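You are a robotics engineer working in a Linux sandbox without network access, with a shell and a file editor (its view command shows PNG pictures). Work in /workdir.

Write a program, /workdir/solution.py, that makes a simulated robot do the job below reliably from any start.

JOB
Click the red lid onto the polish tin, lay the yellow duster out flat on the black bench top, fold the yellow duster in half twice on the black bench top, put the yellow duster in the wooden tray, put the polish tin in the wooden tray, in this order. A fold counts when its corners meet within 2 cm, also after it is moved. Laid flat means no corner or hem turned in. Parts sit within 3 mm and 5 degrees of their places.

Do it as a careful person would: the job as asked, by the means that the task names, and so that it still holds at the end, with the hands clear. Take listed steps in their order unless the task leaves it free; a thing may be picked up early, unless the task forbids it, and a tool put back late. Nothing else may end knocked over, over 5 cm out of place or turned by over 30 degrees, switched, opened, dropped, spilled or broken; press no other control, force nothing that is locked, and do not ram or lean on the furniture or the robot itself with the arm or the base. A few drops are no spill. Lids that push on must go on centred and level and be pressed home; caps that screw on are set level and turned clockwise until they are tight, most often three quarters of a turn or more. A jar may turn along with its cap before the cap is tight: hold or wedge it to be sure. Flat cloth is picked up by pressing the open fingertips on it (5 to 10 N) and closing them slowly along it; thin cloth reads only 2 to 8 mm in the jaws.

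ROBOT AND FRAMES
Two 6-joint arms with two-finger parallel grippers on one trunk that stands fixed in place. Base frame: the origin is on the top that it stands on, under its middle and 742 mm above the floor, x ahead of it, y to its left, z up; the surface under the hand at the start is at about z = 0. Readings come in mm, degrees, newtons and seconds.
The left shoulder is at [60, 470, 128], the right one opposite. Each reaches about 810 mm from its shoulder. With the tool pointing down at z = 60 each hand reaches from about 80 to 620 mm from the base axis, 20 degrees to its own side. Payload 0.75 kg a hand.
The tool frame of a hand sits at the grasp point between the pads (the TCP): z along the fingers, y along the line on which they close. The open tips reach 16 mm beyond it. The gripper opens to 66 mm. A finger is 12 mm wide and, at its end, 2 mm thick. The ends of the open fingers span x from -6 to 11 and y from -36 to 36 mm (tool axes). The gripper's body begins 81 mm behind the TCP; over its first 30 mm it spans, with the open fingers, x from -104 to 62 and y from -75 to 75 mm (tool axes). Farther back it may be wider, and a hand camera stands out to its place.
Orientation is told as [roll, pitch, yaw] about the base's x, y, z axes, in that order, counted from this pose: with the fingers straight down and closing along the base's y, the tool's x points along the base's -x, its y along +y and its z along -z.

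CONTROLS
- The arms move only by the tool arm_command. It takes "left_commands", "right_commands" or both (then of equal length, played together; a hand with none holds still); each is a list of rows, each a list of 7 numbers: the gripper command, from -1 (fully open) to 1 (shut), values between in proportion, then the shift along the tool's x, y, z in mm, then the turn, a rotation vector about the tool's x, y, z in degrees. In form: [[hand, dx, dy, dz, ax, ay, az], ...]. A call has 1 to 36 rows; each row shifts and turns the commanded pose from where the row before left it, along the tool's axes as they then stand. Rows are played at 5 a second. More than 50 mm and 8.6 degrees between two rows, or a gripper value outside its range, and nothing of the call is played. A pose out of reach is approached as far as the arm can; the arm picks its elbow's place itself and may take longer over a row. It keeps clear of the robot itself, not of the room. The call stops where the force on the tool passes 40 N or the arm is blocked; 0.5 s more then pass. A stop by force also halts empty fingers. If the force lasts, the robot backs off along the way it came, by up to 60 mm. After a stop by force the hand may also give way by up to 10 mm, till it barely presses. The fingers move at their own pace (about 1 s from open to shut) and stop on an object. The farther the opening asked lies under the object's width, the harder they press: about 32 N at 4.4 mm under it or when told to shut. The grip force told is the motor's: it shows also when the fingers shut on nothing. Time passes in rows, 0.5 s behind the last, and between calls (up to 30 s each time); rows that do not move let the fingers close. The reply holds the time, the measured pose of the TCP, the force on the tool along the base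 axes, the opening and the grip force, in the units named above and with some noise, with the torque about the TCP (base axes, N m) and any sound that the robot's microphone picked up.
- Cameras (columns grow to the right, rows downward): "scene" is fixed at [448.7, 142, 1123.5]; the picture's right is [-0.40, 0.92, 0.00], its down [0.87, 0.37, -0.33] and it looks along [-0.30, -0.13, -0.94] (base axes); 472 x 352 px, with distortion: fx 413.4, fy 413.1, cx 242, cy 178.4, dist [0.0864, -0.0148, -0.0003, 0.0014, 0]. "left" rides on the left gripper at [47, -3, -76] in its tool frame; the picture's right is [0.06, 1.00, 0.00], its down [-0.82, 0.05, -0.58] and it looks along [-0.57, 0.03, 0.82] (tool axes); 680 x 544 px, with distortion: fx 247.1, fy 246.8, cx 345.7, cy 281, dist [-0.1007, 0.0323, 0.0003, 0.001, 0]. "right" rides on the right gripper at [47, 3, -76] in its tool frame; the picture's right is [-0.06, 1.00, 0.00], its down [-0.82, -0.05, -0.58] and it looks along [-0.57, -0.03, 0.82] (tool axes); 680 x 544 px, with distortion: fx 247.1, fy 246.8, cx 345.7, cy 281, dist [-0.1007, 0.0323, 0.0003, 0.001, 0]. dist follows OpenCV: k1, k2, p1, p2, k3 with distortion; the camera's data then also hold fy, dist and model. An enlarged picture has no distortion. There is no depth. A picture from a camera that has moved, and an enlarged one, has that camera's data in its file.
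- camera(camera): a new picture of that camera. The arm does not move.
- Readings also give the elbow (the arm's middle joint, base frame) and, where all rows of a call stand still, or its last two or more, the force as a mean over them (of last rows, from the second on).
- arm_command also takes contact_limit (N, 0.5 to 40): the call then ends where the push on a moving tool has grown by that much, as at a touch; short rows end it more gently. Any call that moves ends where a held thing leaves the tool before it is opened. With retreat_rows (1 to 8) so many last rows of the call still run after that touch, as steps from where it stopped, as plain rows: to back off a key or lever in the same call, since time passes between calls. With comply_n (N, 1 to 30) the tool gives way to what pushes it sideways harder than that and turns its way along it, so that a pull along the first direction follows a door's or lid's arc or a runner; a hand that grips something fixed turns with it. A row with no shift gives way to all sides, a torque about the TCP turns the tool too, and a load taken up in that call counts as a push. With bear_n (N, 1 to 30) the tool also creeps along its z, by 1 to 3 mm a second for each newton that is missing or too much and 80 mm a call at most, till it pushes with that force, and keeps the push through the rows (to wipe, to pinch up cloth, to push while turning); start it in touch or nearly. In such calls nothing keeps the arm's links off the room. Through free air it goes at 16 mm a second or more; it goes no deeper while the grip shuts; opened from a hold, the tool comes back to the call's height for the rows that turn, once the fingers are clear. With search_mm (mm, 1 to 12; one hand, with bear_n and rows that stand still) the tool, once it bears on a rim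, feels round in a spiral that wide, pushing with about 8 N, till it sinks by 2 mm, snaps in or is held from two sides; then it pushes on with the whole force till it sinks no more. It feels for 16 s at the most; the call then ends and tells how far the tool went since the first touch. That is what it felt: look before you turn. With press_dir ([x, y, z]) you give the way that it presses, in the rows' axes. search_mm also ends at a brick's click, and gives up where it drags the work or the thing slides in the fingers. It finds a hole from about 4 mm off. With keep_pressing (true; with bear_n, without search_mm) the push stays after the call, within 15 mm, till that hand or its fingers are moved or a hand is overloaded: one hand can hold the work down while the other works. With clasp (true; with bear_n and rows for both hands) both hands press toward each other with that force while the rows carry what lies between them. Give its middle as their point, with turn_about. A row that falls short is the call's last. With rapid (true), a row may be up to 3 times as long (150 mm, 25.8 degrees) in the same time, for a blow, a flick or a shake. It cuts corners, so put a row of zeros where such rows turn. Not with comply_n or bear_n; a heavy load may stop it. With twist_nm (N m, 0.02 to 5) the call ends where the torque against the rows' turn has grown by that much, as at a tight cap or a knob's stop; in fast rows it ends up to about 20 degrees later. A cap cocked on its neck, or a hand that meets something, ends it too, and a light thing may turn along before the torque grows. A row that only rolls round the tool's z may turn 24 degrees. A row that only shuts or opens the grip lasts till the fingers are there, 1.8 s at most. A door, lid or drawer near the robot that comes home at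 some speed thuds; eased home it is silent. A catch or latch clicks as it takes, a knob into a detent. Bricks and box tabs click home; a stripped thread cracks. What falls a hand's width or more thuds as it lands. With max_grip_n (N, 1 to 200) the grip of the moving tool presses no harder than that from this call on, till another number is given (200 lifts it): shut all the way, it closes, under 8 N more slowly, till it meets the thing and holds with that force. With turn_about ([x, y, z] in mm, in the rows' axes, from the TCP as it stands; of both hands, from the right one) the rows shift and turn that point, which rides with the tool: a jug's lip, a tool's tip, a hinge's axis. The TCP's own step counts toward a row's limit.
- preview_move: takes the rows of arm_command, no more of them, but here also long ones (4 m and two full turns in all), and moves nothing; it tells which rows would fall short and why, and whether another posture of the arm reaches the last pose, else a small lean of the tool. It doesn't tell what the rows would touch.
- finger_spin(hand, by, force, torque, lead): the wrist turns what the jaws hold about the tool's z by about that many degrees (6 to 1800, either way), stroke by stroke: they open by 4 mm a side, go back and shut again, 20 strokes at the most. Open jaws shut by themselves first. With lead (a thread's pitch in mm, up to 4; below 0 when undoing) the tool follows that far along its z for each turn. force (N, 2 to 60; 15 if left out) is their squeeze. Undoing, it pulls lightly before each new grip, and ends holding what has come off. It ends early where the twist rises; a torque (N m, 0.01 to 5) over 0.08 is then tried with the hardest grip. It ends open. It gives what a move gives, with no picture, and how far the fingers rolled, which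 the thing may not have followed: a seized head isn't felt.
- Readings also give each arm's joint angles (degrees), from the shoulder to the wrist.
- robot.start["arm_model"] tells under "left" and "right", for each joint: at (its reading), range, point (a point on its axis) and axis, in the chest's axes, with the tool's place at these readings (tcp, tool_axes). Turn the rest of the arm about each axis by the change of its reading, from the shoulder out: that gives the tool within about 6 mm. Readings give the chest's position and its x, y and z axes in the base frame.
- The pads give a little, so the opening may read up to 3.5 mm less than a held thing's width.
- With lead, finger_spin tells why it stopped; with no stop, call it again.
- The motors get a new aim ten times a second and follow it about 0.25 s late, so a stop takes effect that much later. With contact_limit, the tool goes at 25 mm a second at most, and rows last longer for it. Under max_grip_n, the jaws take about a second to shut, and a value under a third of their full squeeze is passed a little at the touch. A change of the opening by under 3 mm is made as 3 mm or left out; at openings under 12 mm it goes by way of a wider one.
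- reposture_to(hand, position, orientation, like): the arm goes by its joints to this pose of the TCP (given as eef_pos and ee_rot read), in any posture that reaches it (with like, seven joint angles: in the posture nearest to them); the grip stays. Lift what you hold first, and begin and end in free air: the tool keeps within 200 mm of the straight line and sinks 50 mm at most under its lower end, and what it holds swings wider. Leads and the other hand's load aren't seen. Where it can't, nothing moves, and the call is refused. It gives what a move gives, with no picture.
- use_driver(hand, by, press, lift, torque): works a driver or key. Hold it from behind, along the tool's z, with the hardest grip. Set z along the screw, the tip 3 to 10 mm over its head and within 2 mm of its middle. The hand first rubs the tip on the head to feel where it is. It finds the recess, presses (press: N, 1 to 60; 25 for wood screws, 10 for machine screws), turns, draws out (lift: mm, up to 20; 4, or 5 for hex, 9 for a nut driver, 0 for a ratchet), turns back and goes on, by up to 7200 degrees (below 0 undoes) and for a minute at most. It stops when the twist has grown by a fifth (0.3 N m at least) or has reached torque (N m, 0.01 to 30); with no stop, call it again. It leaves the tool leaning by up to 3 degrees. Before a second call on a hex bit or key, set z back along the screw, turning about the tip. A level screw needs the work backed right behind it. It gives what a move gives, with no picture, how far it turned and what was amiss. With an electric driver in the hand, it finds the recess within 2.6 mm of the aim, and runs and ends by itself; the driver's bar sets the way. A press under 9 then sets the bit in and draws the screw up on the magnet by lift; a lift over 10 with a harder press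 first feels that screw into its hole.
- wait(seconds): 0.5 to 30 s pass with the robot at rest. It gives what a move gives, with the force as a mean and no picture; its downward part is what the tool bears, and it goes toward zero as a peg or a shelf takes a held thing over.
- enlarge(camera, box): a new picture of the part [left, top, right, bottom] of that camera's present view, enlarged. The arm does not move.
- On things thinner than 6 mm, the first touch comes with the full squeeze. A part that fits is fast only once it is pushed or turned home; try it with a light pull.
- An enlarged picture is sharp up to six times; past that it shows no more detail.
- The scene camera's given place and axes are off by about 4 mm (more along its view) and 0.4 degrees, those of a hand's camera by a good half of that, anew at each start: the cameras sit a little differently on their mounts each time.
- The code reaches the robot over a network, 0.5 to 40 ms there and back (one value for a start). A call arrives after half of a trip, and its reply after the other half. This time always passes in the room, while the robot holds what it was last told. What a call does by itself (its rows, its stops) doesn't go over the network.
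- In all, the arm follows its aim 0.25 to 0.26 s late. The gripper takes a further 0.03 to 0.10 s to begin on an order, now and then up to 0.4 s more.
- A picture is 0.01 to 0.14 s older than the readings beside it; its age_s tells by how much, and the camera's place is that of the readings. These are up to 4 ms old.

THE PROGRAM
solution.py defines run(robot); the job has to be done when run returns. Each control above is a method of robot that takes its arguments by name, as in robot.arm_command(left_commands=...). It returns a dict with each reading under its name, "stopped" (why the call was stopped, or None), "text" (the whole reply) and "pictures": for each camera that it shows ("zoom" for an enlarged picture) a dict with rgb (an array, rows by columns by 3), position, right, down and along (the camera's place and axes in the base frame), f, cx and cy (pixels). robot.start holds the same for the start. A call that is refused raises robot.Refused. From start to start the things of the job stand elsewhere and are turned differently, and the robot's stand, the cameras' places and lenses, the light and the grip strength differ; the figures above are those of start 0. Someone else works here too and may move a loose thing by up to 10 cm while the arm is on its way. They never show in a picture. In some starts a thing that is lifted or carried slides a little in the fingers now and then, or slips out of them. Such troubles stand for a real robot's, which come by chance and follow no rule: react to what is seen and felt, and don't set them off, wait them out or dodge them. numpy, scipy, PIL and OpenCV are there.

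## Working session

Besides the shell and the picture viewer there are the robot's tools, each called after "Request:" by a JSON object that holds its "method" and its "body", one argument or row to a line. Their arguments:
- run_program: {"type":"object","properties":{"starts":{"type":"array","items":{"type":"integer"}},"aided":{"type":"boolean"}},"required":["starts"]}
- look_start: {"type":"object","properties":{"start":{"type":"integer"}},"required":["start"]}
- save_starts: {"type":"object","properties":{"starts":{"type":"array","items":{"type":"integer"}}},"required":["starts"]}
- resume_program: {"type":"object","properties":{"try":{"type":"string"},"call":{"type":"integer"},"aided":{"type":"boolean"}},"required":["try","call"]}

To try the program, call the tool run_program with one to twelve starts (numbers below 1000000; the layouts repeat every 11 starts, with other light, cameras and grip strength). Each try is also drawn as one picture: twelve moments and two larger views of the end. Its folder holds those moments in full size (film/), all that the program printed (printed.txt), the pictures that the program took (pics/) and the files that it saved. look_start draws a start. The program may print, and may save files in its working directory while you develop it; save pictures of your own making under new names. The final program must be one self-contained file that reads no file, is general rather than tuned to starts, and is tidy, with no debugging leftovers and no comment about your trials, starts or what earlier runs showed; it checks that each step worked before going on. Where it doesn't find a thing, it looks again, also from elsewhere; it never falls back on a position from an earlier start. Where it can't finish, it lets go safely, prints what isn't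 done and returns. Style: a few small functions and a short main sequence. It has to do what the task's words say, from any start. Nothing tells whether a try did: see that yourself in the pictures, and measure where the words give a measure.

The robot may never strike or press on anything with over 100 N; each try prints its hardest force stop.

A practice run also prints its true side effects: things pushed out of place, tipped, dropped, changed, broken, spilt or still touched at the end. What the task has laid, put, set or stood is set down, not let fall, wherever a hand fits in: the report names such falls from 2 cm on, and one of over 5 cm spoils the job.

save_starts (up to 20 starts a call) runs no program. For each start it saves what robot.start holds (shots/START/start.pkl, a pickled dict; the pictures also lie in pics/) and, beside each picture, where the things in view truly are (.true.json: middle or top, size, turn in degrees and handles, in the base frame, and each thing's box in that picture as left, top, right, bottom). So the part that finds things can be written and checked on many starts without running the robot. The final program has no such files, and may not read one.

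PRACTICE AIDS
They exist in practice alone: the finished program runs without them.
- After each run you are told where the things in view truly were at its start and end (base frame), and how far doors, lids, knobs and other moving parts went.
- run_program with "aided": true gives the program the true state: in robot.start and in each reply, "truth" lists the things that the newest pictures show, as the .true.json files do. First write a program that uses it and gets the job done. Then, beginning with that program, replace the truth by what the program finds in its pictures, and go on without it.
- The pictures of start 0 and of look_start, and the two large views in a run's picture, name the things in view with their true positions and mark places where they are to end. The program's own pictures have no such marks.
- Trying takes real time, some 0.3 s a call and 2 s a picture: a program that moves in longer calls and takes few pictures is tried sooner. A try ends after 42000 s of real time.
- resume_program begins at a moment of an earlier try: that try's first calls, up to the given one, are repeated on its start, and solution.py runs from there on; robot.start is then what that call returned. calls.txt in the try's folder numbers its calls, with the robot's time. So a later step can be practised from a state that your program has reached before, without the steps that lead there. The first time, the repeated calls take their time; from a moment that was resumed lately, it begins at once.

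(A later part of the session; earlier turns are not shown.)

```bash
cd /workdir && cat src/j_fold.py src/k_tray.py src/l_main.py
```

```text
# ---------------------------------------------------------------- folding the duster

def fold(rig, ends, insets, way, crease, drag, pinch, lean=0, stretch=0, tilt=0):
    """Pinch the cloth's middle line near both ends (far hand first), lift it so that the halves hang together, and lay them along a way.

    The crease comes to lie at the given place, once the loose ends have been drawn straight over a length `drag`.
    """
    line = unit(ends[1] - ends[0])
    ahead = np.cross(line, Z) * np.sign(np.cross(line, Z) @ (way + 0.5 * X))
    drape = Drape(sum(ends) / 2, ahead, wrap(bearing(way) - bearing(ahead)), crease - (SIDE / 2 + drag) * way, SIDE / 2, drag)
    spots = {rig.far: ends[0] + insets[0] * line, rig.near: ends[1] - insets[1] * line}
    plans = {hand: first(plan_hand(hand, drape._replace(tilt=share * tilt), spot, bearing(ahead), yaw, pinch.opening, stretch, lean=lean)
                         for share in (1, 0.5, 0) for yaw in yaws_for(hand, spot, bearing(ahead))) for hand, spot in spots.items()}
    return all(plans.values()) and lift_and_lay(rig, plans, pinch)


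def crossings(points, spot, line):
    """Where a line through a spot inside the outline enters and leaves it."""
    ahead, close = (points - spot) @ line, np.abs((points - spot) @ np.cross(line, Z)) < 25
    return [spot + np.median(ahead[close & (ahead * sign > 0)]) * line for sign in (-1, 1)]


def fold_once(rig, points, wider):
    """Fold the flat duster into a strip whose crease faces the tray."""
    s, pairs = side(rig.near), by_hand(rig, squared(points))
    middle, line = sum(pairs.values()).mean(0) / 2, unit(pairs[rig.near].mean(0) - pairs[rig.far].mean(0))
    return fold(rig, crossings(points, middle, line), (9, 9), -s * Y, vec(BACK + SIDE / 2, 13 * s, 0), 50, Pinch(47 + wider, 10), tilt=28)


def fold_again(rig, points, wider):
    """Fold the strip into a square whose new crease faces the robot. The middle line stands square on the strip's open edge."""
    s, (a, b) = side(rig.near), by_hand(rig, corners(points))[rig.near]
    line = unit(np.cross(a - b, Z)) * np.sign(np.cross(a - b, Z)[1] * s)
    ends = crossings(points, (a + b) / 2 - SIDE / 4 * line, line)
    return fold(rig, ends, (10, 14), -X, vec(170, 68 * s, 0), 165, Pinch(46 + wider, 21, 28, layers=(FOUR_LAYERS[0], np.inf)), lean=30, stretch=-4, tilt=12)


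def is_strip(points, slack=0):
    return is_folded(points, SIDE, SIDE / 2, slack)


def is_packet(points, slack=0):
    return is_folded(points, SIDE / 2, SIDE / 2, slack)


def fold_twice(rig, points):
    """Make both folds, trying again where a pinch has left the duster as it was. Its outline, or None if a fold went wrong."""
    for step, before, after in ((fold_once, is_flat, is_strip), (fold_again, is_strip, is_packet)):
        for wider in (0, 4, 8, 2):
            step(rig, points, wider)
            points = survey(rig, 6)
            if not before(points, 12):
                break
        if not after(points):
            return None
    return points


def unfold(rig):
    """Undo the folds, the last one first, by lifting the top layer by its hem. How often the duster was lifted."""
    lifts = 0
    for wider in (0, 3, 6):
        points = survey(rig, 6)
        points += FLOOR * Z * (points[:, 1].mean() * side(rig.far) > 60)
        hem, pinch = X if cover(points) < 0.31 else side(rig.near) * Y, Pinch(48 + wider, 10)
        found = cover(points) < 0.8 and first(plan_sheet(rig, points, edge, drape, pinch.opening, 12)
                                              for _, edge, drape in choices(rig, points, np.zeros(3), 0)[:12] if drape.facing @ hem > 0.8)
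        if not found:
            break
        lifts += lift_and_lay(rig, found[0], pinch)
    return lifts


# ---------------------------------------------------------------- the tray

FLOOR, INNER = 6.0, vec(153, 113)  # the height of the tray's floor, and half its inner length and width
Tray = namedtuple("Tray", "middle length across")  # `length` points ahead, `across` away from where the duster is folded
Berth = namedtuple("Berth", "middle way run_up")  # where the duster is laid, along which way, and how much earlier it touches down
SCOOP, BITE = Pinch(52, 9, 14, layers=FOUR_LAYERS, gap=20), 36.0  # the folded duster is held so far from its last crease
# The way of the fingertips that hold it, on the bench and then in the tray: how far ahead, how high, the hands' tilt, the share of the run-up.
ASCENT = (SCOOP.opening / 2, 7, 6, 0), (0, 45, 6, 0), (-14, 110, 6, 0), (-20, 170, 10, 0)
DESCENT = (-169, 166, 20, 1), (-169, 142, 20, 1), (-139, 118, 20, 1), (-109, 103, 20, 1), (-73, 76, 16, 0.5), (-36, 41, 10, 0), (-12, 18, 6, 0), (0, 12, 3, 0)
RELEASE = (12, 12, 0, 0), (25, 12, 0, 0), (28, 30, 0, 0), (28, 90, 0, 0)


def locate_tray(rig):
    park(rig)
    middle, angle = search(rig, find_tray, "tray")
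    length = heading(angle) * np.sign(heading(angle)[0])
    return Tray(middle, length, np.cross(length, Z) * side(rig.near))


def room_in(tray, points):
    """How far the outermost of the points lies inside the tray's walls."""
    return (INNER - np.abs((points - tray.middle) @ np.column_stack([tray.length, tray.across]))).min()


def side_toward(points, way):
    """The way in which that side of a square outline faces which is turned most nearly to a given way."""
    box = frame(points)
    return max(unit(box - np.roll(box, 1, 0)), key=lambda normal: normal @ way)


def slide(rig, hand, start, goal):
    """Press the open fingers on the folded duster and slide it to a goal. True if it was still there."""
    rot, steps = aim(outward(hand, goal)), int(norm(goal - start) / 12) + 2
    path = [tipped(start + share * (goal - start) + 4 * Z, rot) for share in np.r_[0, 0, 0, 0, np.linspace(0, 1, steps), 1, 1]]
    if not (reachable(hand, *path[0]) and reachable(hand, *path[-1])):
        raise Trouble("the folded duster is out of reach")
    hover(rig, {hand: raised(path[0], 8)}, WIDEST, 6)
    there = undisturbed(rig)
    if there:
        rig.move({hand: [path[0]]}, pace=8)
        rig.nudge({hand: path}, bear_n=5)
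    rig.lift([hand], 60)
    return there


def plan_carrier(hand, hold, middle, crease, berth, lean):
    """The poses in which a hand gathers up its end of the crease, rises, lays the duster in a berth and leaves; None if it cannot."""
    end = berth.middle + turn(wrap(bearing(berth.way) - bearing(crease)) * Z) @ (hold - middle)
    poses = [reaching(hand, place + (ahead - share * berth.run_up) * way + z * Z, yaw, (yaw,), (lean,), None, tilt * np.cross(Z, way))
             for place, way, course in ((hold, crease, ASCENT), (end, berth.way, DESCENT + RELEASE))
             for yaw in [bearing(way) + 90 * side(hand)] for ahead, z, tilt, share in course]
    if not all(poses) or min(norm((backed(pose, TOOL)[0] - SHOULDER[hand])[:2]) for pose in poses) < 105:
        return None
    return Plan(poses[0], poses[1:len(ASCENT) + 1], poses[len(ASCENT) + 1:-4], [(*pose, width) for pose, width in zip(poses[-4:], (30, 56, 56, 56))])


def plan_carry(rig, points, crease, berths, deeper):
    """The poses in which both hands take the folded duster by its last crease to one of the berths, leaning as evenly as they can."""
    holds, middle = {}, frame(points).mean(0)
    for hand, inset in ((rig.far, 16 + deeper / 4), (rig.near, 23 + deeper / 2)):
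        out = np.cross(crease, Z) * side(hand)
        edge = crossings(points, crossings(points, middle, crease)[1] - 32 * crease, out)[1]
        holds[hand] = crossings(points, edge - 35 * out, crease)[1] + (35 - inset) * out - (BITE + deeper) * crease
    plans = ({hand: plan_carrier(hand, holds[hand], middle, crease, berth, lean if hand == rig.near else 62 + deeper / 2 - lean) for hand in HANDS}
             for lean in range(32, 52, 3) for berth in berths)
    return first(plan for plan in plans if all(plan.values()))


def berths_in(rig, tray):
    """Berths that leave one end of the tray free. Where the tray stands far back, the loose ends are drawn in over its front rim."""
    places = ((50, 36), (60, 30)) if tray.middle[0] < 110 else ((20, 0), (-20, 0))
    return [Berth(at(tray.middle + along * tray.length - aside * tray.across, FLOOR), turn(angle * side(rig.near) * Z) @ -tray.length, run_up)
            for along, run_up in places for aside, angle in ((0, 0), (10, 0), (5, 6), (20, 0), (13, 6), (0, -6), (6, 12))]


def put_in_tray(rig, points):
    """Lay the folded duster into the tray with both hands. True if it lies there, still folded."""
    crease = -X
    for attempt in range(7):
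        tray, middle, crease = locate_tray(rig), frame(points).mean(0), side_toward(points, crease)
        if room_in(tray, points) > -3:
            return True
        if room_in(tray, middle) > 30:
            slide(rig, rig.far, at(middle, FLOOR), at(tray.middle + 35 * tray.length, FLOOR))
        elif plans := plan_carry(rig, points, crease, berths_in(rig, tray), 4 * (attempt % 3)):
            lift_and_lay(rig, plans, SCOOP, middle)
        else:
            slide(rig, rig.near, middle, vec(250, 70 * side(rig.near), 0))
        points = survey(rig, 10)
        if not is_packet(points, 3):
            break
    return False


def pack_tin(rig):
    """Stand the tin in the free end of the tray; the near hand first passes it to where the far one can reach it."""
    for _ in range(8):
        tray, tin, points = locate_tray(rig), find_tin(rig), survey(rig, 10)
        if room_in(tray, tin) > 22:
            return
        if norm((tin - SHOULDER[rig.far])[:2]) < 565:
            places = [tray.middle + along * tray.length + across * tray.across for along in (-108, 108) for across in (-45, 0, 45)]
            move_tin(rig, rig.far, tin, at(min(places, key=lambda place: depth(points, place)), FLOOR), 44)
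        else:
            move_tin(rig, rig.near, tin, vec(260, 25 * side(rig.near), 0), 12)
    raise Trouble("the tin is not in the tray")


# ---------------------------------------------------------------- the job

def pack_duster(rig):
    """Lay the duster out, fold it twice and put it in the tray, beginning anew wherever the folds are spoilt."""
    clear_bench(rig)
    lifts = 0
    while True:
        packet = fold_twice(rig, lay_out(rig, lifts))
        if packet is not None and put_in_tray(rig, packet):
            return
        lifts = unfold(rig)


def give_up(rig):
    """Bring whatever is held down to the bench, and let go of it."""
    for hand in HANDS:
        point, rot = rig.pose(hand)
        if rig.opening[hand] == 0 and holds_cloth(rig, hand):
            rig.move({hand: [(at(point, TIP + 3), rot)]}, pace=8, contact_limit=8)
            rig.grip([hand], WIDEST)


STEPS = (("the lid is not on the tin", close_tin),
         ("the duster is not folded and in the tray", pack_duster),
         ("the tin is not in the tray", pack_tin))


def run(robot):
    rig, left = Rig(robot), list(STEPS)
    try:
        get_ready(rig)
        while left:
            left[0][1](rig)
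            left.pop(0)
    except (Trouble, robot.Refused) as trouble:
        print(f"Stopped, as {trouble}:", "; ".join(name for name, _ in left))
        give_up(rig)
    park(rig)
```

```bash
cd /workdir && cat src/a_geometry.py src/c_rig.py
```

```text
"""Close the polish tin, lay the duster out, fold it twice and put both in the tray.

Lengths are in mm, angles in degrees and places in the base frame, with the bench top at z = 0.
A pose is a pair (point, rotation matrix) of a hand's tool.
"""
from collections import namedtuple
from functools import partial
from itertools import count, permutations

import cv2
import numpy as np
from scipy.ndimage import gaussian_filter1d, maximum_filter1d
from scipy.optimize import least_squares
from scipy.spatial.transform import Rotation

HANDS = ("left", "right")
SHOULDER = {"left": np.array([60.0, 470, 128]), "right": np.array([60.0, -470, 128])}
UPPER_ARM, FOREARM, TOOL = np.array([60.0, 0, 300]), np.array([0.0, 0, 300]), 200.0
JOINT_LOW, JOINT_HIGH = (-165, -95, 36, -165, -95, -160), (165, 66, 168, 165, 118, 160)
X, Y, Z = np.eye(3)
FINGERS_DOWN = np.diag([-1.0, 1, -1])
FLANGE = np.array([[0.0, 0, 1], [0, 1, 0], [-1, 0, 0]])
TIP = 16.0  # the fingertips reach this far beyond the tool point
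WIDEST = 66.0
BODY = np.array([(x, y, z) for x in (-104, -62, -20, 20, 62) for y in (-75, -38, 0, 38, 75) for z in (-81, -130)], float)


class Trouble(Exception):
    """A step cannot be finished."""


# ---------------------------------------------------------------- geometry

def vec(*values):
    return np.array(values, float)


def norm(v):
    return np.linalg.norm(v, axis=-1)


def unit(v):
    return v / norm(v)[..., None]


def at(point, z):
    """The point's place on the bench, at height z."""
    return vec(point[0], point[1], z)


def turn(rotation_vector):
    return cv2.Rodrigues(np.radians(np.asarray(rotation_vector, float)))[0]


def turn_between(a, b):
    """Rotation vector from orientation a to b, in the axes of a."""
    return Rotation.from_matrix(a.T @ b).as_rotvec(degrees=True)


def bearing(v):
    return np.degrees(np.arctan2(v[1], v[0]))


def heading(angle):
    return turn(angle * Z) @ X


def wrap(angle):
    return (angle + 180) % 360 - 180


def aim(yaw, tilt=0.0, toward=None):
    """Fingers down with the camera looking along `yaw`, then leaned to point `toward` a bearing."""
    toward = yaw if toward is None else toward
    return turn(-tilt * heading(toward + 90)) @ turn(yaw * Z) @ FINGERS_DOWN


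def outward(hand, point):
    return bearing(at(point, 0) - SHOULDER[hand])


def other(hand):
    return "left" if hand == "right" else "right"


def forward(hand, q):
    """Tool pose for the six joint angles."""
    waist = turn(q[0] * Z)
    fore = waist @ turn((q[1] + q[2]) * Y)
    wrist = SHOULDER[hand] + waist @ turn(q[1] * Y) @ UPPER_ARM + fore @ FOREARM
    rot = fore @ turn(-90 * Y) @ turn(q[3] * X) @ turn(q[4] * Y) @ turn(q[5] * X) @ FLANGE
    return wrist + TOOL * rot[:, 2], rot


def inverse(hand, point, rot, roll=0.0):
    """Joint angles for a tool pose, in the wrist posture whose forearm roll is nearest to `roll`."""
    wrist = point - TOOL * rot[:, 2] - SHOULDER[hand]
    reach, upper, lower = norm(wrist[:2]), norm(UPPER_ARM), norm(FOREARM)
    spread = (upper ** 2 + wrist @ wrist - lower ** 2) / (2 * upper * norm(wrist))
    lean = np.arctan2(reach, wrist[2]) - np.arccos(np.clip(spread, -1, 1))
    fore = np.degrees(np.arctan2(reach - upper * np.sin(lean), wrist[2] - upper * np.cos(lean)))
    shoulder = np.degrees(lean - np.arctan2(UPPER_ARM[0], UPPER_ARM[2]))
    w = (turn(bearing(wrist) * Z) @ turn((fore - 90) * Y)).T @ rot @ FLANGE.T
    a, c = np.degrees(np.arctan2(w[1, 0], -w[2, 0])), np.degrees(np.arctan2(w[0, 1], w[0, 2]))
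    b = np.degrees(np.arccos(np.clip(w[0, 0], -1, 1)))
    if abs(wrap(a - roll)) > 90:
        a, b, c = wrap(a + 180), -b, wrap(c + 180)
    return vec(bearing(wrist), shoulder, fore - shoulder, a, b, c)


def reachable(hand, point, rot):
    q = inverse(hand, point, rot)
    return bool(np.all(q > JOINT_LOW) and np.all(q < JOINT_HIGH))


def fingertips(pose):
    return pose[0] + TIP * pose[1][:, 2]


def tipped(tip, rot):
    return tip - TIP * rot[:, 2], rot


def touching(spot, rot):
    """The pose in which the lowest part of the fingertips is at a spot."""
    lean = at(rot[:, 2], 0)
    return tipped(spot + 18 * lean + 12 * norm(lean) * Z, rot)


def backed(pose, way):
    return pose[0] - way * pose[1][:, 2], pose[1]


def raised(pose, way):
    return pose[0] + way * Z, pose[1]


def has_room(point, rot, fence=None):
    """Whether the gripper's body is clear of the leaning trunk, and in front of a plane (point, normal) if one is given."""
    body = point + BODY @ rot.T
    clear = norm(body[:, :2] + np.outer(0.24 * (body[:, 2] - 50), X[:2])).min() > 42
    return clear and (fence is None or ((body - fence[0]) @ fence[1]).min() > 5)


def reaching(hand, spot, yaw, towards=(), leans=range(0, 80, 4), fence=None, tilt=np.zeros(3)):
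    """The pose that touches a spot, leaned toward one of the bearings no more than the arm needs; None if there is none."""
    for lean in leans:
        for toward in (towards or [outward(hand, spot)])[:None if lean else 1]:
            pose = touching(spot, turn(tilt) @ aim(yaw, lean, toward))
            if has_room(*pose, fence) and reachable(hand, *pose):
                return pose
    return None


# ---------------------------------------------------------------- pictures

def lens(picture):
    matrix = np.array([[picture["f"], 0, picture["cx"]], [0, picture.get("fy", picture["f"]), picture["cy"]], [0, 0, 1]])
    return matrix, np.asarray(picture.get("dist", np.zeros(5)), float)


def camera_axes(picture):
    return np.column_stack([picture["right"], picture["down"], picture["along"]])


def placed(picture, position, axes):
    return {**picture, "position": position, "right": axes[:, 0], "down": axes[:, 1], "along": axes[:, 2]}


def project(picture, points):
    """Pixels of points; those beside or behind the camera fall far outside the picture."""
    local = (np.reshape(points, (-1, 3)) - picture["position"]) @ camera_axes(picture)
    matrix, (k1, k2, p1, p2, k3) = lens(picture)
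    ahead = local[:, 2] > 0.4 * norm(local)
    x, y = (local[:, :2] / np.where(ahead, local[:, 2], 1)[:, None]).T
    r2 = x * x + y * y
    k = 1 + r2 * (k1 + r2 * (k2 + r2 * k3))
    bent = np.column_stack([x * k + 2 * p1 * x * y + p2 * (r2 + 2 * x * x), y * k + p1 * (r2 + 2 * y * y) + 2 * p2 * x * y])
    return np.where(ahead[:, None], bent * matrix.diagonal()[:2] + matrix[:2, 2], -1e4)


def rays(picture, pixels):
    pixels = np.reshape(pixels, (-1, 1, 2)).astype(float)
    flat = cv2.undistortPointsIter(pixels, *lens(picture), None, None, (3, 40, 1e-6))[:, 0]
    return unit(np.column_stack([flat, np.ones(len(flat))]) @ camera_axes(picture).T)


def on_level(picture, pixels, z=0.0):
    """Where the pixels' rays meet the level plane at height z."""
    ways = rays(picture, pixels)
    return picture["position"] + ways * ((z - picture["position"][2]) / np.minimum(ways[:, 2:], -1e-3))


class Map:
    """A square grid on the bench, into which pictures are drawn as seen from straight above."""

    def __init__(self, middle, half, step):
        self.origin, self.step = np.asarray(middle[:2]) - half, step
        self.size = int(2 * half / step)
        self.places = self.place(np.stack(np.meshgrid(range(self.size), range(self.size)), -1))

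    def place(self, cells, z=0.0):
        flat = self.origin + np.asarray(cells, float) * self.step
        return np.concatenate([flat, np.full_like(flat[..., :1], z)], -1)

    def cell(self, points):
        return (np.asarray(points)[..., :2] - self.origin) / self.step

    def draw(self, picture, *layers, z=0.0):
        pixels = project(picture, self.places + z * Z).reshape(self.size, self.size, 2).astype(np.float32)
        return [cv2.remap(layer, pixels, None, cv2.INTER_LINEAR) for layer in layers]


def blur(image, sigma):
    return cv2.GaussianBlur(np.asarray(image, np.float32), (0, 0), sigma)


def disc(radius):
    return cv2.getStructuringElement(cv2.MORPH_ELLIPSE, (2 * int(radius) + 1,) * 2)


def patches(mask, least=1):
    """The connected parts of a mask with at least so many pixels, the largest first."""
    total, labels, stats, _ = cv2.connectedComponentsWithStats(mask.astype(np.uint8))
    return [labels == i for i in sorted(range(1, total), key=lambda i: -stats[i, 4]) if stats[i, 4] >= least]


def outline(mask):
    contours = cv2.findContours(mask.astype(np.uint8), cv2.RETR_EXTERNAL, cv2.CHAIN_APPROX_NONE)[0]
    return max(contours, key=len)[:, 0].astype(float)


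def past_fingers(picture):
    """Mask of the pixels that the open fingers leave free; all of them for the scene camera."""
    height, width = picture["rgb"].shape[:2]
    if picture["camera"] == "scene":
        return np.ones((height, width), np.uint8)
    rim = [(-1.8, -1.6), (1.8, -1.6), (1.8, -0.12), (1.1, -0.1), (0.3, -0.31), (0.24, -0.08), (0.55, 0.82), (0.68, 1.3),
           (-0.68, 1.3), (-0.57, 0.82), (-0.24, -0.08), (-0.29, -0.31), (-1.15, -0.14), (-1.8, -0.15)]
    matrix = lens(picture)[0]
    return cv2.fillPoly(np.zeros((height, width), np.uint8), [np.int32(rim * matrix.diagonal()[:2] + matrix[:2, 2])], 1)


# ---------------------------------------------------------------- the robot

def row(a, b, opening):
    """The row of an arm command that leads from pose a to pose b."""
    return [round(float(v), 4) for v in (1 - 2 * opening / WIDEST, *a[1].T @ (b[0] - a[0]), *turn_between(a[1], b[1]))]


class Rig:
    """The two arms and three cameras, moved and read in true coordinates."""

    PLAY = vec(0.33, 0.46, 0.42, 0.15, 0.12, 0.25)  # how far friction keeps each joint behind its command

    def __init__(self, robot):
        self.robot, self.reading, self.calibration = robot, dict(robot.start), Calibration()
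        self.command, self.heard = {hand: self.joints(hand) for hand in HANDS}, ""
        self.opening = {hand: WIDEST if self.width(hand) > 60 else 0.0 for hand in HANDS}
        self.scene = self.tagged("scene", robot.start["pictures"].get("scene") or robot.camera(camera="scene")["pictures"]["scene"])

    def read_pose(self, hand):
        rot = Rotation.from_euler("xyz", self.reading[hand + "_ee_rot"], degrees=True).as_matrix() @ FINGERS_DOWN
        return vec(*self.reading[hand + "_eef_pos"]), rot

    def joints(self, hand):
        roll = self.reading[hand + "_joint angles"][4] * (-1 if hand == "left" else 1)
        return inverse(hand, *self.read_pose(hand), roll)

    def pose(self, hand):
        return self.calibration.true_pose(hand, self.joints(hand))

    def width(self, hand):
        return self.reading[hand + "_gripper_width"]

    def tagged(self, camera, picture):
        point, rot = (np.zeros(3), np.eye(3)) if camera == "scene" else self.read_pose(camera)
        mount = rot.T @ (picture["position"] - point), rot.T @ camera_axes(picture)
        joints = None if camera == "scene" else self.joints(camera)
        return self.calibration.correct({**picture, "camera": camera, "mount": mount, "joints": joints})

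    def look(self, camera):
        reply = self.robot.camera(camera=camera)
        self.reading.update(reply)
        picture = self.tagged(camera, reply["pictures"][camera])
        if camera == "scene":
            self.scene = picture
        return picture

    def look_at(self, middle, half):
        """The scene camera's enlarged picture of a square of the bench."""
        scene = self.calibration.correct(self.scene)
        pixels = project(scene, [middle + half * heading(angle) for angle in range(0, 360, 45)])
        size = vec(*scene["rgb"].shape[1::-1])
        low = np.clip(pixels.min(0), 0, size - 24)
        box = [int(v) for v in (*low, *np.clip(pixels.max(0), low + 24, size))]
        return self.tagged("scene", self.robot.enlarge(camera="scene", box=box)["pictures"]["zoom"])

    def play(self, tracks, rest=0, **options):
        """Send each hand along its track of (joint angles, opening), one entry a row. True if nothing stopped it."""
        rows, ends = {}, {}
        for hand, track in tracks.items():
            before, rows[hand] = self.joints(hand), []
            lag, pose = self.command[hand] - before, forward(hand, self.command[hand])
            for q, opening in track:
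                lag, before = np.clip(lag + 5 * wrap(q - before), -self.PLAY, self.PLAY), q
                last, pose = pose, forward(hand, q + lag)
                rows[hand].append(row(last, pose, opening))
            rows[hand] += [row(pose, pose, track[-1][1])] * rest
            ends[hand], self.opening[hand] = before + lag, track[-1][1]
        finished = self.send(rows, **options)
        for hand in tracks:
            lag = np.clip(wrap(ends[hand] - self.joints(hand)), -self.PLAY, self.PLAY)
            self.command[hand] = self.joints(hand) + lag * finished
        return finished

    def send(self, rows, **options):
        steps = np.concatenate(list(rows.values()))
        if norm(steps[:, 1:4]).max() > 49.5 or norm(steps[:, 4:]).max() > 8.5:
            options["rapid"] = True
        for first in range(0, len(next(iter(rows.values()))), 36):
            self.reading.update(self.robot.arm_command(**{hand + "_commands": r[first:first + 36] for hand, r in rows.items()}, **options))
            self.heard += " ".join(line for line in self.reading["text"].splitlines() if line.startswith("heard"))
            if self.reading["stopped"]:
                return False
        return True

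    def move(self, paths, pace=45.0, ease=False, rest=0, **options):
        """Move hands together in straight lines through their poses, at `pace` mm a row. A third entry sets the opening."""
        now = {hand: (*self.pose(hand), self.opening[hand]) for hand in paths}
        tracks = {hand: [(self.joints(hand), None)] for hand in paths}
        for goals in zip(*paths.values()):
            goals = {hand: (*goal, now[hand][2])[:3] for hand, goal in zip(paths, goals)}
            twist = {hand: turn_between(now[hand][1], goals[hand][1]) for hand in paths}
            length = max(max(norm(goals[hand][0] - now[hand][0]) / pace, norm(twist[hand]) / max(pace / 4, 6)) for hand in paths)
            shares = np.linspace(0, 1, int(np.ceil(length * (1.3 if ease else 1) + 1e-6)) + 1)[1:]
            for share in shares - np.sin(2 * np.pi * shares) / 10 if ease else shares:
                for hand, (point, rot, _) in now.items():
                    pose = point + share * (goals[hand][0] - point), rot @ turn(share * twist[hand])
                    tracks[hand].append((self.calibration.joints_for(hand, *pose, tracks[hand][-1][0][3]), goals[hand][2]))
            now = goals
        return self.play({hand: track[1:] for hand, track in tracks.items()}, rest, **options)

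    def swing(self, goals, pace=70.0, rest=0):
        """Move hands together to their poses by turning each joint evenly, for long ways through free air."""
        starts = {hand: self.joints(hand) for hand in goals}
        ends = {hand: self.calibration.joints_for(hand, *goal[:2]) for hand, goal in goals.items()}
        length = 1.0
        for hand in goals:
            poses = [forward(hand, q) for q in np.linspace(starts[hand], ends[hand], 9)]
            for (a, rot_a), (b, rot_b) in zip(poses, poses[1:]):
                length = max(length, 8 * norm(b - a) / pace, 32 * norm(turn_between(rot_a, rot_b)) / pace)
        shares = np.linspace(0, 1, int(np.ceil(length)) + 2)[1:]
        shares -= np.sin(2 * np.pi * shares) / 16
        return self.play({hand: [(starts[hand] + share * (ends[hand] - starts[hand]), (*goal, self.opening[hand])[2]) for share in shares]
                          for hand, goal in goals.items()}, rest)

    def settle(self, goals, within=2.0, tries=3):
        """Correct the hands' poses till they are within so many mm of their goals. True if they are."""
        for left in range(tries, -1, -1):
            off = {hand: [goal] for hand, goal in goals.items() if norm(self.pose(hand)[0] - goal[0]) > within}
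            if not off or not left:
                return not off
            self.move(off)

    def nudge(self, paths, **options):
        """Move hands by the steps between their poses, one a row: for hands that press on something and lag their command."""
        rows = {}
        for hand, path in paths.items():
            read = [forward(hand, self.calibration.joints_for(hand, *pose[:2], self.joints(hand)[3])) for pose in path]
            openings = [(*pose, self.opening[hand])[2] for pose in path[1:]]
            rows[hand], self.opening[hand] = [row(*step) for step in zip(read, read[1:], openings)], openings[-1]
        self.send(rows, **options)
        self.command.update({hand: self.joints(hand) for hand in paths})

    def grip(self, hands, opening, rows=1, **options):
        """Set the fingers' opening and stand still for so many rows."""
        self.opening.update({hand: opening for hand in hands})
        self.send({hand: [[1 - 2 * opening / WIDEST] + [0] * 6] * rows for hand in hands}, **options)

    def lift(self, hands, way=24):
        """Take hands that have been pressing straight up."""
        self.nudge({hand: [raised(self.pose(hand), z) for z in np.linspace(0, way, 4)] for hand in hands})
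```

```bash
cd /workdir && cat src/g_shape.py src/h_handle.py
```

```text
# ---------------------------------------------------------------- the duster's shape

SIDE = 314.0  # the duster's side
Edge = namedtuple("Edge", "worth a b length")  # a stretch of the outline, counter-clockwise from a to b
Corner = namedtuple("Corner", "place out tip short sharp")  # where it belongs, its way out, the outline's tip there and its state


def evened(points):
    """An outline made counter-clockwise and smooth, with a point every 2 mm."""
    points = gaussian_filter1d(points[::1 if cv2.contourArea(np.float32(points[:, :2]), True) > 0 else -1], 1.0, axis=0, mode="wrap")
    way = np.r_[0, np.cumsum(norm(np.diff(points, axis=0)))]
    return np.column_stack([np.interp(np.arange(0, way[-1], 2), way, column) for column in (points * vec(1, 1, 0)).T])


def survey(rig, z=3.0):
    """With the hands out of the way, the duster's outline."""
    park(rig, rest=2)
    rough = search(rig, lambda picture: find_duster(picture, z), "duster")
    middle, radius = cv2.minEnclosingCircle(np.float32(rough[:, :2]))
    points = find_duster(rig.look_at(at(middle, 0), radius + 35), z)
    return evened(rough if points is None or area(points) < 0.6 * area(rough) else points)


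def undisturbed(rig):
    """Whether the scene camera shows no duster where its last picture showed bare bench."""
    before = rig.scene
    bare = cv2.erode(np.uint8((before["rgb"].max(2) < 140) & ~coloured(before, *YELLOW)), disc(2)) > 0
    return (coloured(rig.look("scene"), *YELLOW) & bare).sum() < 150


def cover(points):
    """The share of the whole duster's area that an outline holds."""
    return area(points) / SIDE ** 2


def bends(points, reach):
    """How far the outline turns at each point, seen over so many mm to either side."""
    before, after = points - np.roll(points, reach // 2, 0), np.roll(points, -reach // 2, 0) - points
    return wrap(bearing(after.T) - bearing(before.T))


def kinks(points):
    """The numbers of the points at which the outline turns, and how much each looks like a corner of the duster."""
    bend = bends(points, 16)
    found = np.flatnonzero((np.abs(bend) == maximum_filter1d(np.abs(bend), 13, mode="wrap")) & (np.abs(bend) > 22))
    legs = np.minimum(*(norm(points[np.roll(found, step)] - points[found]) for step in (1, -1)))
    square = np.interp(bends(points, 40)[found], (52, 78, 95, 135), (0, 1, 1, 0))
    return found, square * np.interp(bend[found], (40, 68), (0, 1)) * np.interp(legs, (30, 80), (0.6, 1))


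def edge_along(stretch, likeness):
    """A stretch of the outline, worth the more the longer and straighter it is and the more its ends look like corners."""
    a, b = stretch[0], stretch[-1]
    length = norm(b - a)
    wave = np.abs((stretch - a) @ np.cross(unit(b - a), Z)).max()
    if length > SIDE + 14:
        a, b = (a, a + (b - a) * 280 / length) if likeness[0] > likeness[1] else (b + (a - b) * 280 / length, b)
        likeness, length = [0.5 * max(likeness), 0], 280
    whole = min(likeness) > 0.4 and length > SIDE - 30
    worth = length / SIDE * (0.2 + sum(likeness)) * (0.15 + np.exp(-(wave / (8 + 0.04 * length)) ** 2))
    return Edge(worth, a, b, min(length + 10, SIDE - 3) if whole else length)


def edges(points):
    """The stretches between kinks of the outline that two hands can take."""
    found, likeness = kinks(points)
    stretches = {(i, j): np.roll(points, -found[i], 0)[:(found[j] - found[i]) % len(points) + 1] for i, j in permutations(range(len(found)), 2)}
    return [edge_along(stretch, likeness[list(ends)]) for ends, stretch in stretches.items()
            if norm(stretch[-1] - stretch[0]) > max(135, 1.5 * len(stretch))]


def frame(points):
    """The corners of the smallest rectangle round an outline."""
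    return np.column_stack([cv2.boxPoints(cv2.minAreaRect(np.float32(points[:, :2]))), np.zeros(4)])


def corners(points):
    """The four points of a roughly rectangular outline that reach farthest into the corners of its frame."""
    box = frame(points)
    ways = unit(box - np.roll(box, 1, 0)) + unit(box - np.roll(box, -1, 0))
    return points[(points @ ways.T).argmax(0)]


def by_hand(rig, quad):
    """The corners of a rectangle in pairs, by the hand on whose side they lie."""
    return dict(zip((rig.far, rig.near), np.split(quad[np.argsort(quad[:, 1] * side(rig.near))], 2)))


def sides(quad):
    return norm(quad - np.roll(quad, 1, 0))


def squared(points):
    """The points at which the straightened sides of a roughly rectangular outline meet."""
    quad, lines = corners(points), []
    for a, b in zip(quad, np.roll(quad, 1, 0)):
        along, aside = (points - a) @ (b - a) / norm(b - a) ** 2, (points - a) @ np.cross(unit(b - a), Z)
        dx, dy, x, y = cv2.fitLine(np.float32(points[(abs(along - 0.5) < 0.36) & (abs(aside) < 50), :2]), cv2.DIST_HUBER, 0, 0.01, 0.01)[:, 0]
        lines.append(np.cross(vec(x, y, 1), vec(x + dx, y + dy, 1)))
    meetings = np.cross(lines, np.roll(lines, 1, 0))
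    return meetings / meetings[:, 2:] - Z


def whole_square(points):
    """The corners of the whole duster, laid over a nearly flat outline. The tip of one that is turned in is not sharp."""
    quad, bend, found = squared(points), bends(points, 20), []
    angle = np.degrees(np.angle((((quad - quad.mean(0)) @ [1, 1j, 0]) ** 4).sum())) / 4
    for out in map(heading, angle + np.arange(0, 360, 90)):
        place = quad.mean(0) + SIDE / np.sqrt(2) * out
        k = (points @ out - 100 * (np.abs((points - place) @ np.cross(out, Z)) > 16)).argmax()
        found.append(Corner(place, out, points[k], (place - points[k]) @ out, bend[k] > 56))
    return found


def flaw(corner):
    return max(corner.short, 0) + 10 * (not corner.sharp)


def flawed_sides(points):
    """The sides of a nearly flat duster, worth the more the better their corners lie: turned-in corners open as they trail."""
    square = whole_square(points)
    return [Edge(0.2 + np.exp(-(flaw(a) + flaw(b)) / 40), a.place, b.place, SIDE - 3) for a, b in zip(square, square[1:] + square[:1])]


def is_flat(points, slack=0):
    """Whether the outline is the whole square, with no corner or hem missing."""
    return cover(points) > 0.965 and sides(squared(points)).min() > SIDE - 14 and max(map(flaw, whole_square(points))) < 15 + slack


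def is_folded(points, length, width, slack=0):
    """Whether the outline fills a rectangle no larger than well met corners make it."""
    excess = np.sort(sides(frame(points))[:2]) - (width, length)
    return np.abs(excess).max() < 14 + slack and excess.sum() < 16.5 + slack and area(points) > (0.9 - slack / 200) * length * width


# ---------------------------------------------------------------- handling the duster

FRONT = 394.0  # no fingertip presses farther ahead than this
BACK, LANE = 76.0, 26.0  # the duster is laid out ahead of x = BACK, from LANE beside the trunk's middle outward
FOOT = 192.0, 342.0  # no fingertip slides behind this x and beyond this y, where the arms stand
OVERHANG, ROCK = 80.0, 3.0  # how far held corners are let down beyond the bench's front; how far a pressing hand is rolled
EMPTY, FOUR_LAYERS = 0.7, (2.85, 5.6)  # what jaws read without cloth; they read less with two layers, more where a wad props them open
# All jaws must read more than `thinnest`, and those of the near hand lie within `layers`. The fingers press till they are `gap` apart.
Pinch = namedtuple("Pinch", "opening force slant thinnest layers gap", defaults=[0, EMPTY, (0, np.inf), 0])
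# A hand's poses. Where the edge that it takes may have `slack`, `wider` gives its plan for a place so much farther out.
Plan = namedtuple("Plan", "pinch up down away wider slack", defaults=[None, 0])
# An edge or crease, known by its middle and the way it faces, is lifted, turned by `twist` and laid down along that way.
# So much cloth is `hanging` from it; that first meets the bench at `touch` and is drawn on by `drag`; the hands `tilt` back.
Drape = namedtuple("Drape", "middle facing twist touch hanging drag tilt", defaults=[0])


def pinch_spot(points, target, closing, opening, margin):
    """The spot nearest to a target at which both open fingertips are on the cloth; None if there is none near."""
    grid = Map(target, 90, 1)
    cloth = cv2.fillPoly(np.zeros((grid.size,) * 2, np.uint8), [np.int32(grid.cell(points).round())], 1)
    room = cv2.distanceTransform(cloth * (grid.places[..., 0] < FRONT + margin), cv2.DIST_L2, 3)
    free = np.ones(room.shape, bool)
    for offset in [a * heading(closing) + b * heading(closing + 90) for a in (-opening / 2 - 2, opening / 2 + 2) for b in (-6, 6)]:
        free &= cv2.warpAffine(room, np.column_stack([np.eye(2), -offset[:2]]), room.shape) > margin
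    spots = grid.places[free]
    return at(spots[norm(spots - target).argmin()], target[2]) if len(spots) and norm(spots - target).min() < 55 else None


def holds_cloth(rig, hand):
    return rig.width(hand) > EMPTY


def hover(rig, poses, opening, within=2.5):
    """Bring the opened fingers to just above their poses."""
    above = {hand: backed(pose, 90) for hand, pose in poses.items()}
    rig.swing({hand: (point - 25 * heading(outward(hand, point)) * (not reachable(hand, point, rot)), rot, opening) for hand, (point, rot) in above.items()})
    rig.move({hand: [backed(pose, 40), raised(pose, 12)] for hand, pose in poses.items()}, pace=20, ease=True)
    rig.settle({hand: raised(pose, 11) for hand, pose in poses.items()}, within)


def pressing(rig, hands, force, slant=0):
    """The options of a call in which hands that lean alike press downward."""
    down = turn(slant * Y) @ -np.mean([rig.read_pose(hand)[1][2] for hand in hands], 0)
    return {"bear_n": force, "press_dir": down.tolist()}


def rock(rig, angles, press):
    """Roll pressing hands about the middle of their fingertips, so that one tip bears more. The heights of those middles."""
    paths = {}
    for hand, angle in angles.items():
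        pose = rig.pose(hand)
        paths[hand] = [pose] + [tipped(fingertips(pose), turn(angle * unit(np.cross(pose[1][:, 1], Z))) @ pose[1])] * 2
    rig.nudge(paths, keep_pressing=True, **press)
    return vec(*(fingertips(rig.pose(hand))[2] for hand in angles))


def slide_fingers(rig, draws, before, after, press):
    """Change the opening of pressing fingers, while each hand is drawn along so that one of its fingertips stays where it is."""
    steps = ((0, 0), (0.25, 0), (0.45, 0.2), (0.65, 0.4), (0.85, 0.6), (1, 1), (1, 1))
    rig.nudge({hand: [(point + way * draw * (before - after) / 2, rot, before + share * (after - before)) for way, share in steps]
               for hand, draw in draws.items() for point, rot in [rig.pose(hand)]}, **press)


def press_and_shut(rig, draws, pinch):
    """Press the open fingers down, rock them to feel at which roll both tips bear alike, and shut them."""
    press = pressing(rig, draws, pinch.force, pinch.slant)
    rig.grip(draws, pinch.opening, 5, keep_pressing=True, **press)
    one, another = (rock(rig, dict.fromkeys(draws, angle), press) for angle in (ROCK, -2 * ROCK))
    rock(rig, dict(zip(draws, ROCK - np.clip(np.degrees((one - another) / (pinch.opening + 2)), -ROCK, ROCK))), press)
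    slide_fingers(rig, draws, pinch.opening, pinch.gap, press)
    if pinch.force > 15:
        rig.grip(draws, pinch.gap, 6, **{**press, "bear_n": 4})


def shut_higher(rig, hands, gap):
    """Raise the fingertips off the cloth that lies flat, and shut them on what stands up between them."""
    rig.move({hand: [(*pose, gap), (*raised(pose, 7), gap), (*raised(pose, 7), 0.0)] for hand in hands for pose in [rig.pose(hand)]}, pace=4, rest=3)


def pinch_up(rig, poses, pinch, middle=None):
    """From just above, pinch the cloth and lift it a little. True if the hands hold it well; else it is put back and smoothed out.

    So as not to drag the cloth, a fingertip that is nearer to its middle is kept still: the hand moves inward as the fingers shut.
    """
    rig.move({hand: [raised(pose, 3)] for hand, pose in poses.items()}, pace=8)
    middle = np.mean([point for point, _ in poses.values()], 0) if middle is None else middle
    draws = {hand: np.clip((middle - point) @ rot[:, 1] / (0.7 * norm(middle - point) + 1), -1, 1) * rot[:, 1] for hand, (point, rot) in poses.items()}
    alike = np.ptp([rot[2] for _, rot in poses.values()], axis=0).max() < 0.3
    for group in [draws] if alike else [{hand: draw} for hand, draw in draws.items()]:
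        press_and_shut(rig, group, pinch)
    if pinch.gap:
        shut_higher(rig, poses, pinch.gap)
    if propped := [hand for hand in poses if rig.width(hand) > pinch.layers[1]]:
        shut_higher(rig, propped, max(map(rig.width, propped)) + 6)
    rig.lift(poses)
    if min(map(rig.width, poses)) > pinch.thinnest and pinch.layers[0] < rig.width(rig.near) < pinch.layers[1]:
        return True
    rig.move({hand: [(at(rig.pose(hand)[0], point[2] + 4), rot)] for hand, (point, rot) in poses.items()}, pace=8)
    slide_fingers(rig, draws, 0, pinch.opening, pressing(rig, poses, 2))
    rig.lift(poses)
    return False


def follow(rig, paths, pace, rest=0):
    """Move through the poses; where the cloth leaves a hand on the way, go on to the last of them."""
    if not rig.move(paths, pace, rest=rest):
        rig.move({hand: path[-1:] for hand, path in paths.items()}, pace, rest=rest)


def trail(rig, hand, start, end):
    """Hang the held duster from one place, draw it down along the bench to another and let go."""
    point, rot = rig.pose(hand)
    up = [at(point, 130), *np.linspace(at(point, 200), start, 5)[1:]]
    tips = [*up, *np.linspace(start, at(end, 18), 9)[1:]]
    roll = wrap(bearing(-rot[:, 0]) - outward(hand, point))
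    poses = [reaching(hand, tip, outward(hand, tip) + roll * 0.6 ** k) for k, tip in enumerate(tips)]
    if rig.move({hand: [pose for pose in poses[:len(up)] if pose]}, pace=40, rest=5) and holds_cloth(rig, hand):
        rig.move({hand: [pose for pose in poses[len(up):] if pose]}, pace=30)
    rig.grip([hand], 50)
    rig.move({hand: [backed(rig.pose(hand), 70)]}, pace=25)


def stations(drape):
    """On the way up and down: the edge's middle, its twist, how steeply the cloth hangs from it and the hands' share of the tilt."""
    way, length = turn(drape.twist * Z) @ drape.facing, drape.hanging
    top, end = drape.touch - 15 * way, length + drape.drag
    up = [(at(drape.middle + share * (top - drape.middle), height * (length + 24)), share * drape.twist, slope, 0)
          for share, height, slope in ((0, 0.25, 0), (0.1, 0.6, 60), (0.3, 0.9, 90), (0.55, 1, 90), (0.8, 1, 90), (1, 1, 90))]
    falls = [(22, length - 12, 90, 0.2), (22 + 0.35 * length, 0.8 * length, 75, 0.4)]
    if length < SIDE and drape.drag < 100:
        falls += [(0.86 * length, 0.44 * length, 50, 0.8), (length + 5, 22, 20, 1), (length + 25, 12, 0, 1), (end, 12, 0, 1)]
    else:
        falls += [(0.72 * end, 0.44 * length, 50, 0.8), (end - 22, 30, 20, 1), (end, 13, 0, 1)]
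    down = [(at(drape.touch + ahead * way, z), drape.twist, slope, tilt) for ahead, z, slope, tilt in falls]
    return up, down


def plan_hand(hand, drape, spot, closing, yaw, opening, stretch, further=0, lean=0):
    """The poses in which a hand pinches, rises, lays down and leaves; None if it cannot."""
    line = np.cross(drape.facing, Z)
    line *= np.sign(line @ (spot - drape.middle))
    gather = 0.375 * opening * np.abs(np.array([line, drape.facing]) @ heading(closing))
    aside, behind = (spot - drape.middle) @ line - gather[0] + stretch + further, gather[1] - (spot - drape.middle) @ drape.facing
    up, down = stations(drape)
    away = [(down[-1][0] + turn(drape.twist * Z) @ (ahead * gather[1] / (0.375 * opening) * drape.facing) + z * Z, drape.twist, 0, tilt)
            for ahead, z, tilt in ((11, 0, 0.6), (23, 0, 0.2), (30, 18, 0), (30, 75, 0))]
    poses = [reaching(hand, spot, yaw, (yaw, yaw + 180), range(lean, 48, 2), (drape.middle + gather[0] * line, line))]
    for middle, twist, slope, tilt in up + down + away:
        if poses[-1] is None:
            break
        out, way = (turn(twist * Z) @ v for v in (line, drape.facing))
        tip = middle + aside * out - behind * (np.cos(np.radians(slope)) * way + np.sin(np.radians(slope)) * Z)
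        towards = [bearing(-out), *(outward(hand, tip) + vec(0, -35, 35)), bearing(-tip)]
        poses.append(first(reaching(hand, tip, yaw + twist + slack, towards, range(lean, 64, 4), (middle, out), tilt * drape.tilt * np.cross(Z, way))
                           for slack in (0, -20, 20)))
    if poses[-1] is None or np.abs(np.diff([inverse(hand, *pose) for pose in poses], axis=0)).max() > 90:
        return None
    return Plan(poses[0], poses[1:1 + len(up)], poses[1 + len(up):-4], [(*pose, width) for pose, width in zip(poses[-4:], (30, 60, 60, 60))],
                partial(plan_hand, hand, drape, spot, closing, yaw, opening, stretch))


def yaws_for(hand, spot, closing):
    """Both ways of closing the fingers along a bearing, the easier first."""
    return sorted((closing + 90, closing - 90), key=lambda yaw: abs(wrap(yaw - outward(hand, spot))))


def first(options, shunned=lambda option: False):
    """The first option that is there, a shunned one only if there is no other."""
    spare = None
    for option in filter(None, options):
        if not shunned(option):
            return option
        spare = spare or option
    return spare


def tauten(rig, hand, plan):
    """Draw a hand outward till the held edge is taut. Its plan for that width."""
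    start, widest = fingertips(rig.pose(hand)), first(plan.wider(share * plan.slack) for share in (1, 0.6, 0.3))
    if widest is None:
        return plan
    rig.move({hand: [(rig.pose(hand)[0] + 5 * side(hand) * Y, rig.pose(hand)[1])]})
    rig.move({hand: widest.up[-1:]}, pace=10, contact_limit=7)
    return plan.wider(max(0, norm(fingertips(rig.pose(hand)) - start) - 8)) or plan


def lay_down(rig, plans):
    """Lift the pinched cloth, let it hang, lay it down and leave it."""
    follow(rig, {hand: plan.up for hand, plan in plans.items()}, 35, rest=3)
    if plans[rig.near].slack > 15 and all(holds_cloth(rig, hand) for hand in HANDS):
        plans[rig.near] = tauten(rig, rig.near, plans[rig.near])
    follow(rig, {hand: plan.down for hand, plan in plans.items()}, 24)
    rig.move({hand: plan.away for hand, plan in plans.items()}, pace=16)


def lift_and_lay(rig, plans, pinch, middle=None):
    """Pinch the cloth with both hands and lay it down as planned. True if both held."""
    poses = {hand: plans[hand].pinch for hand in HANDS}
    hover(rig, poses, pinch.opening, 1.5)
    held = undisturbed(rig) and pinch_up(rig, poses, pinch, middle)
    if held:
        lay_down(rig, plans)
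    return held
```

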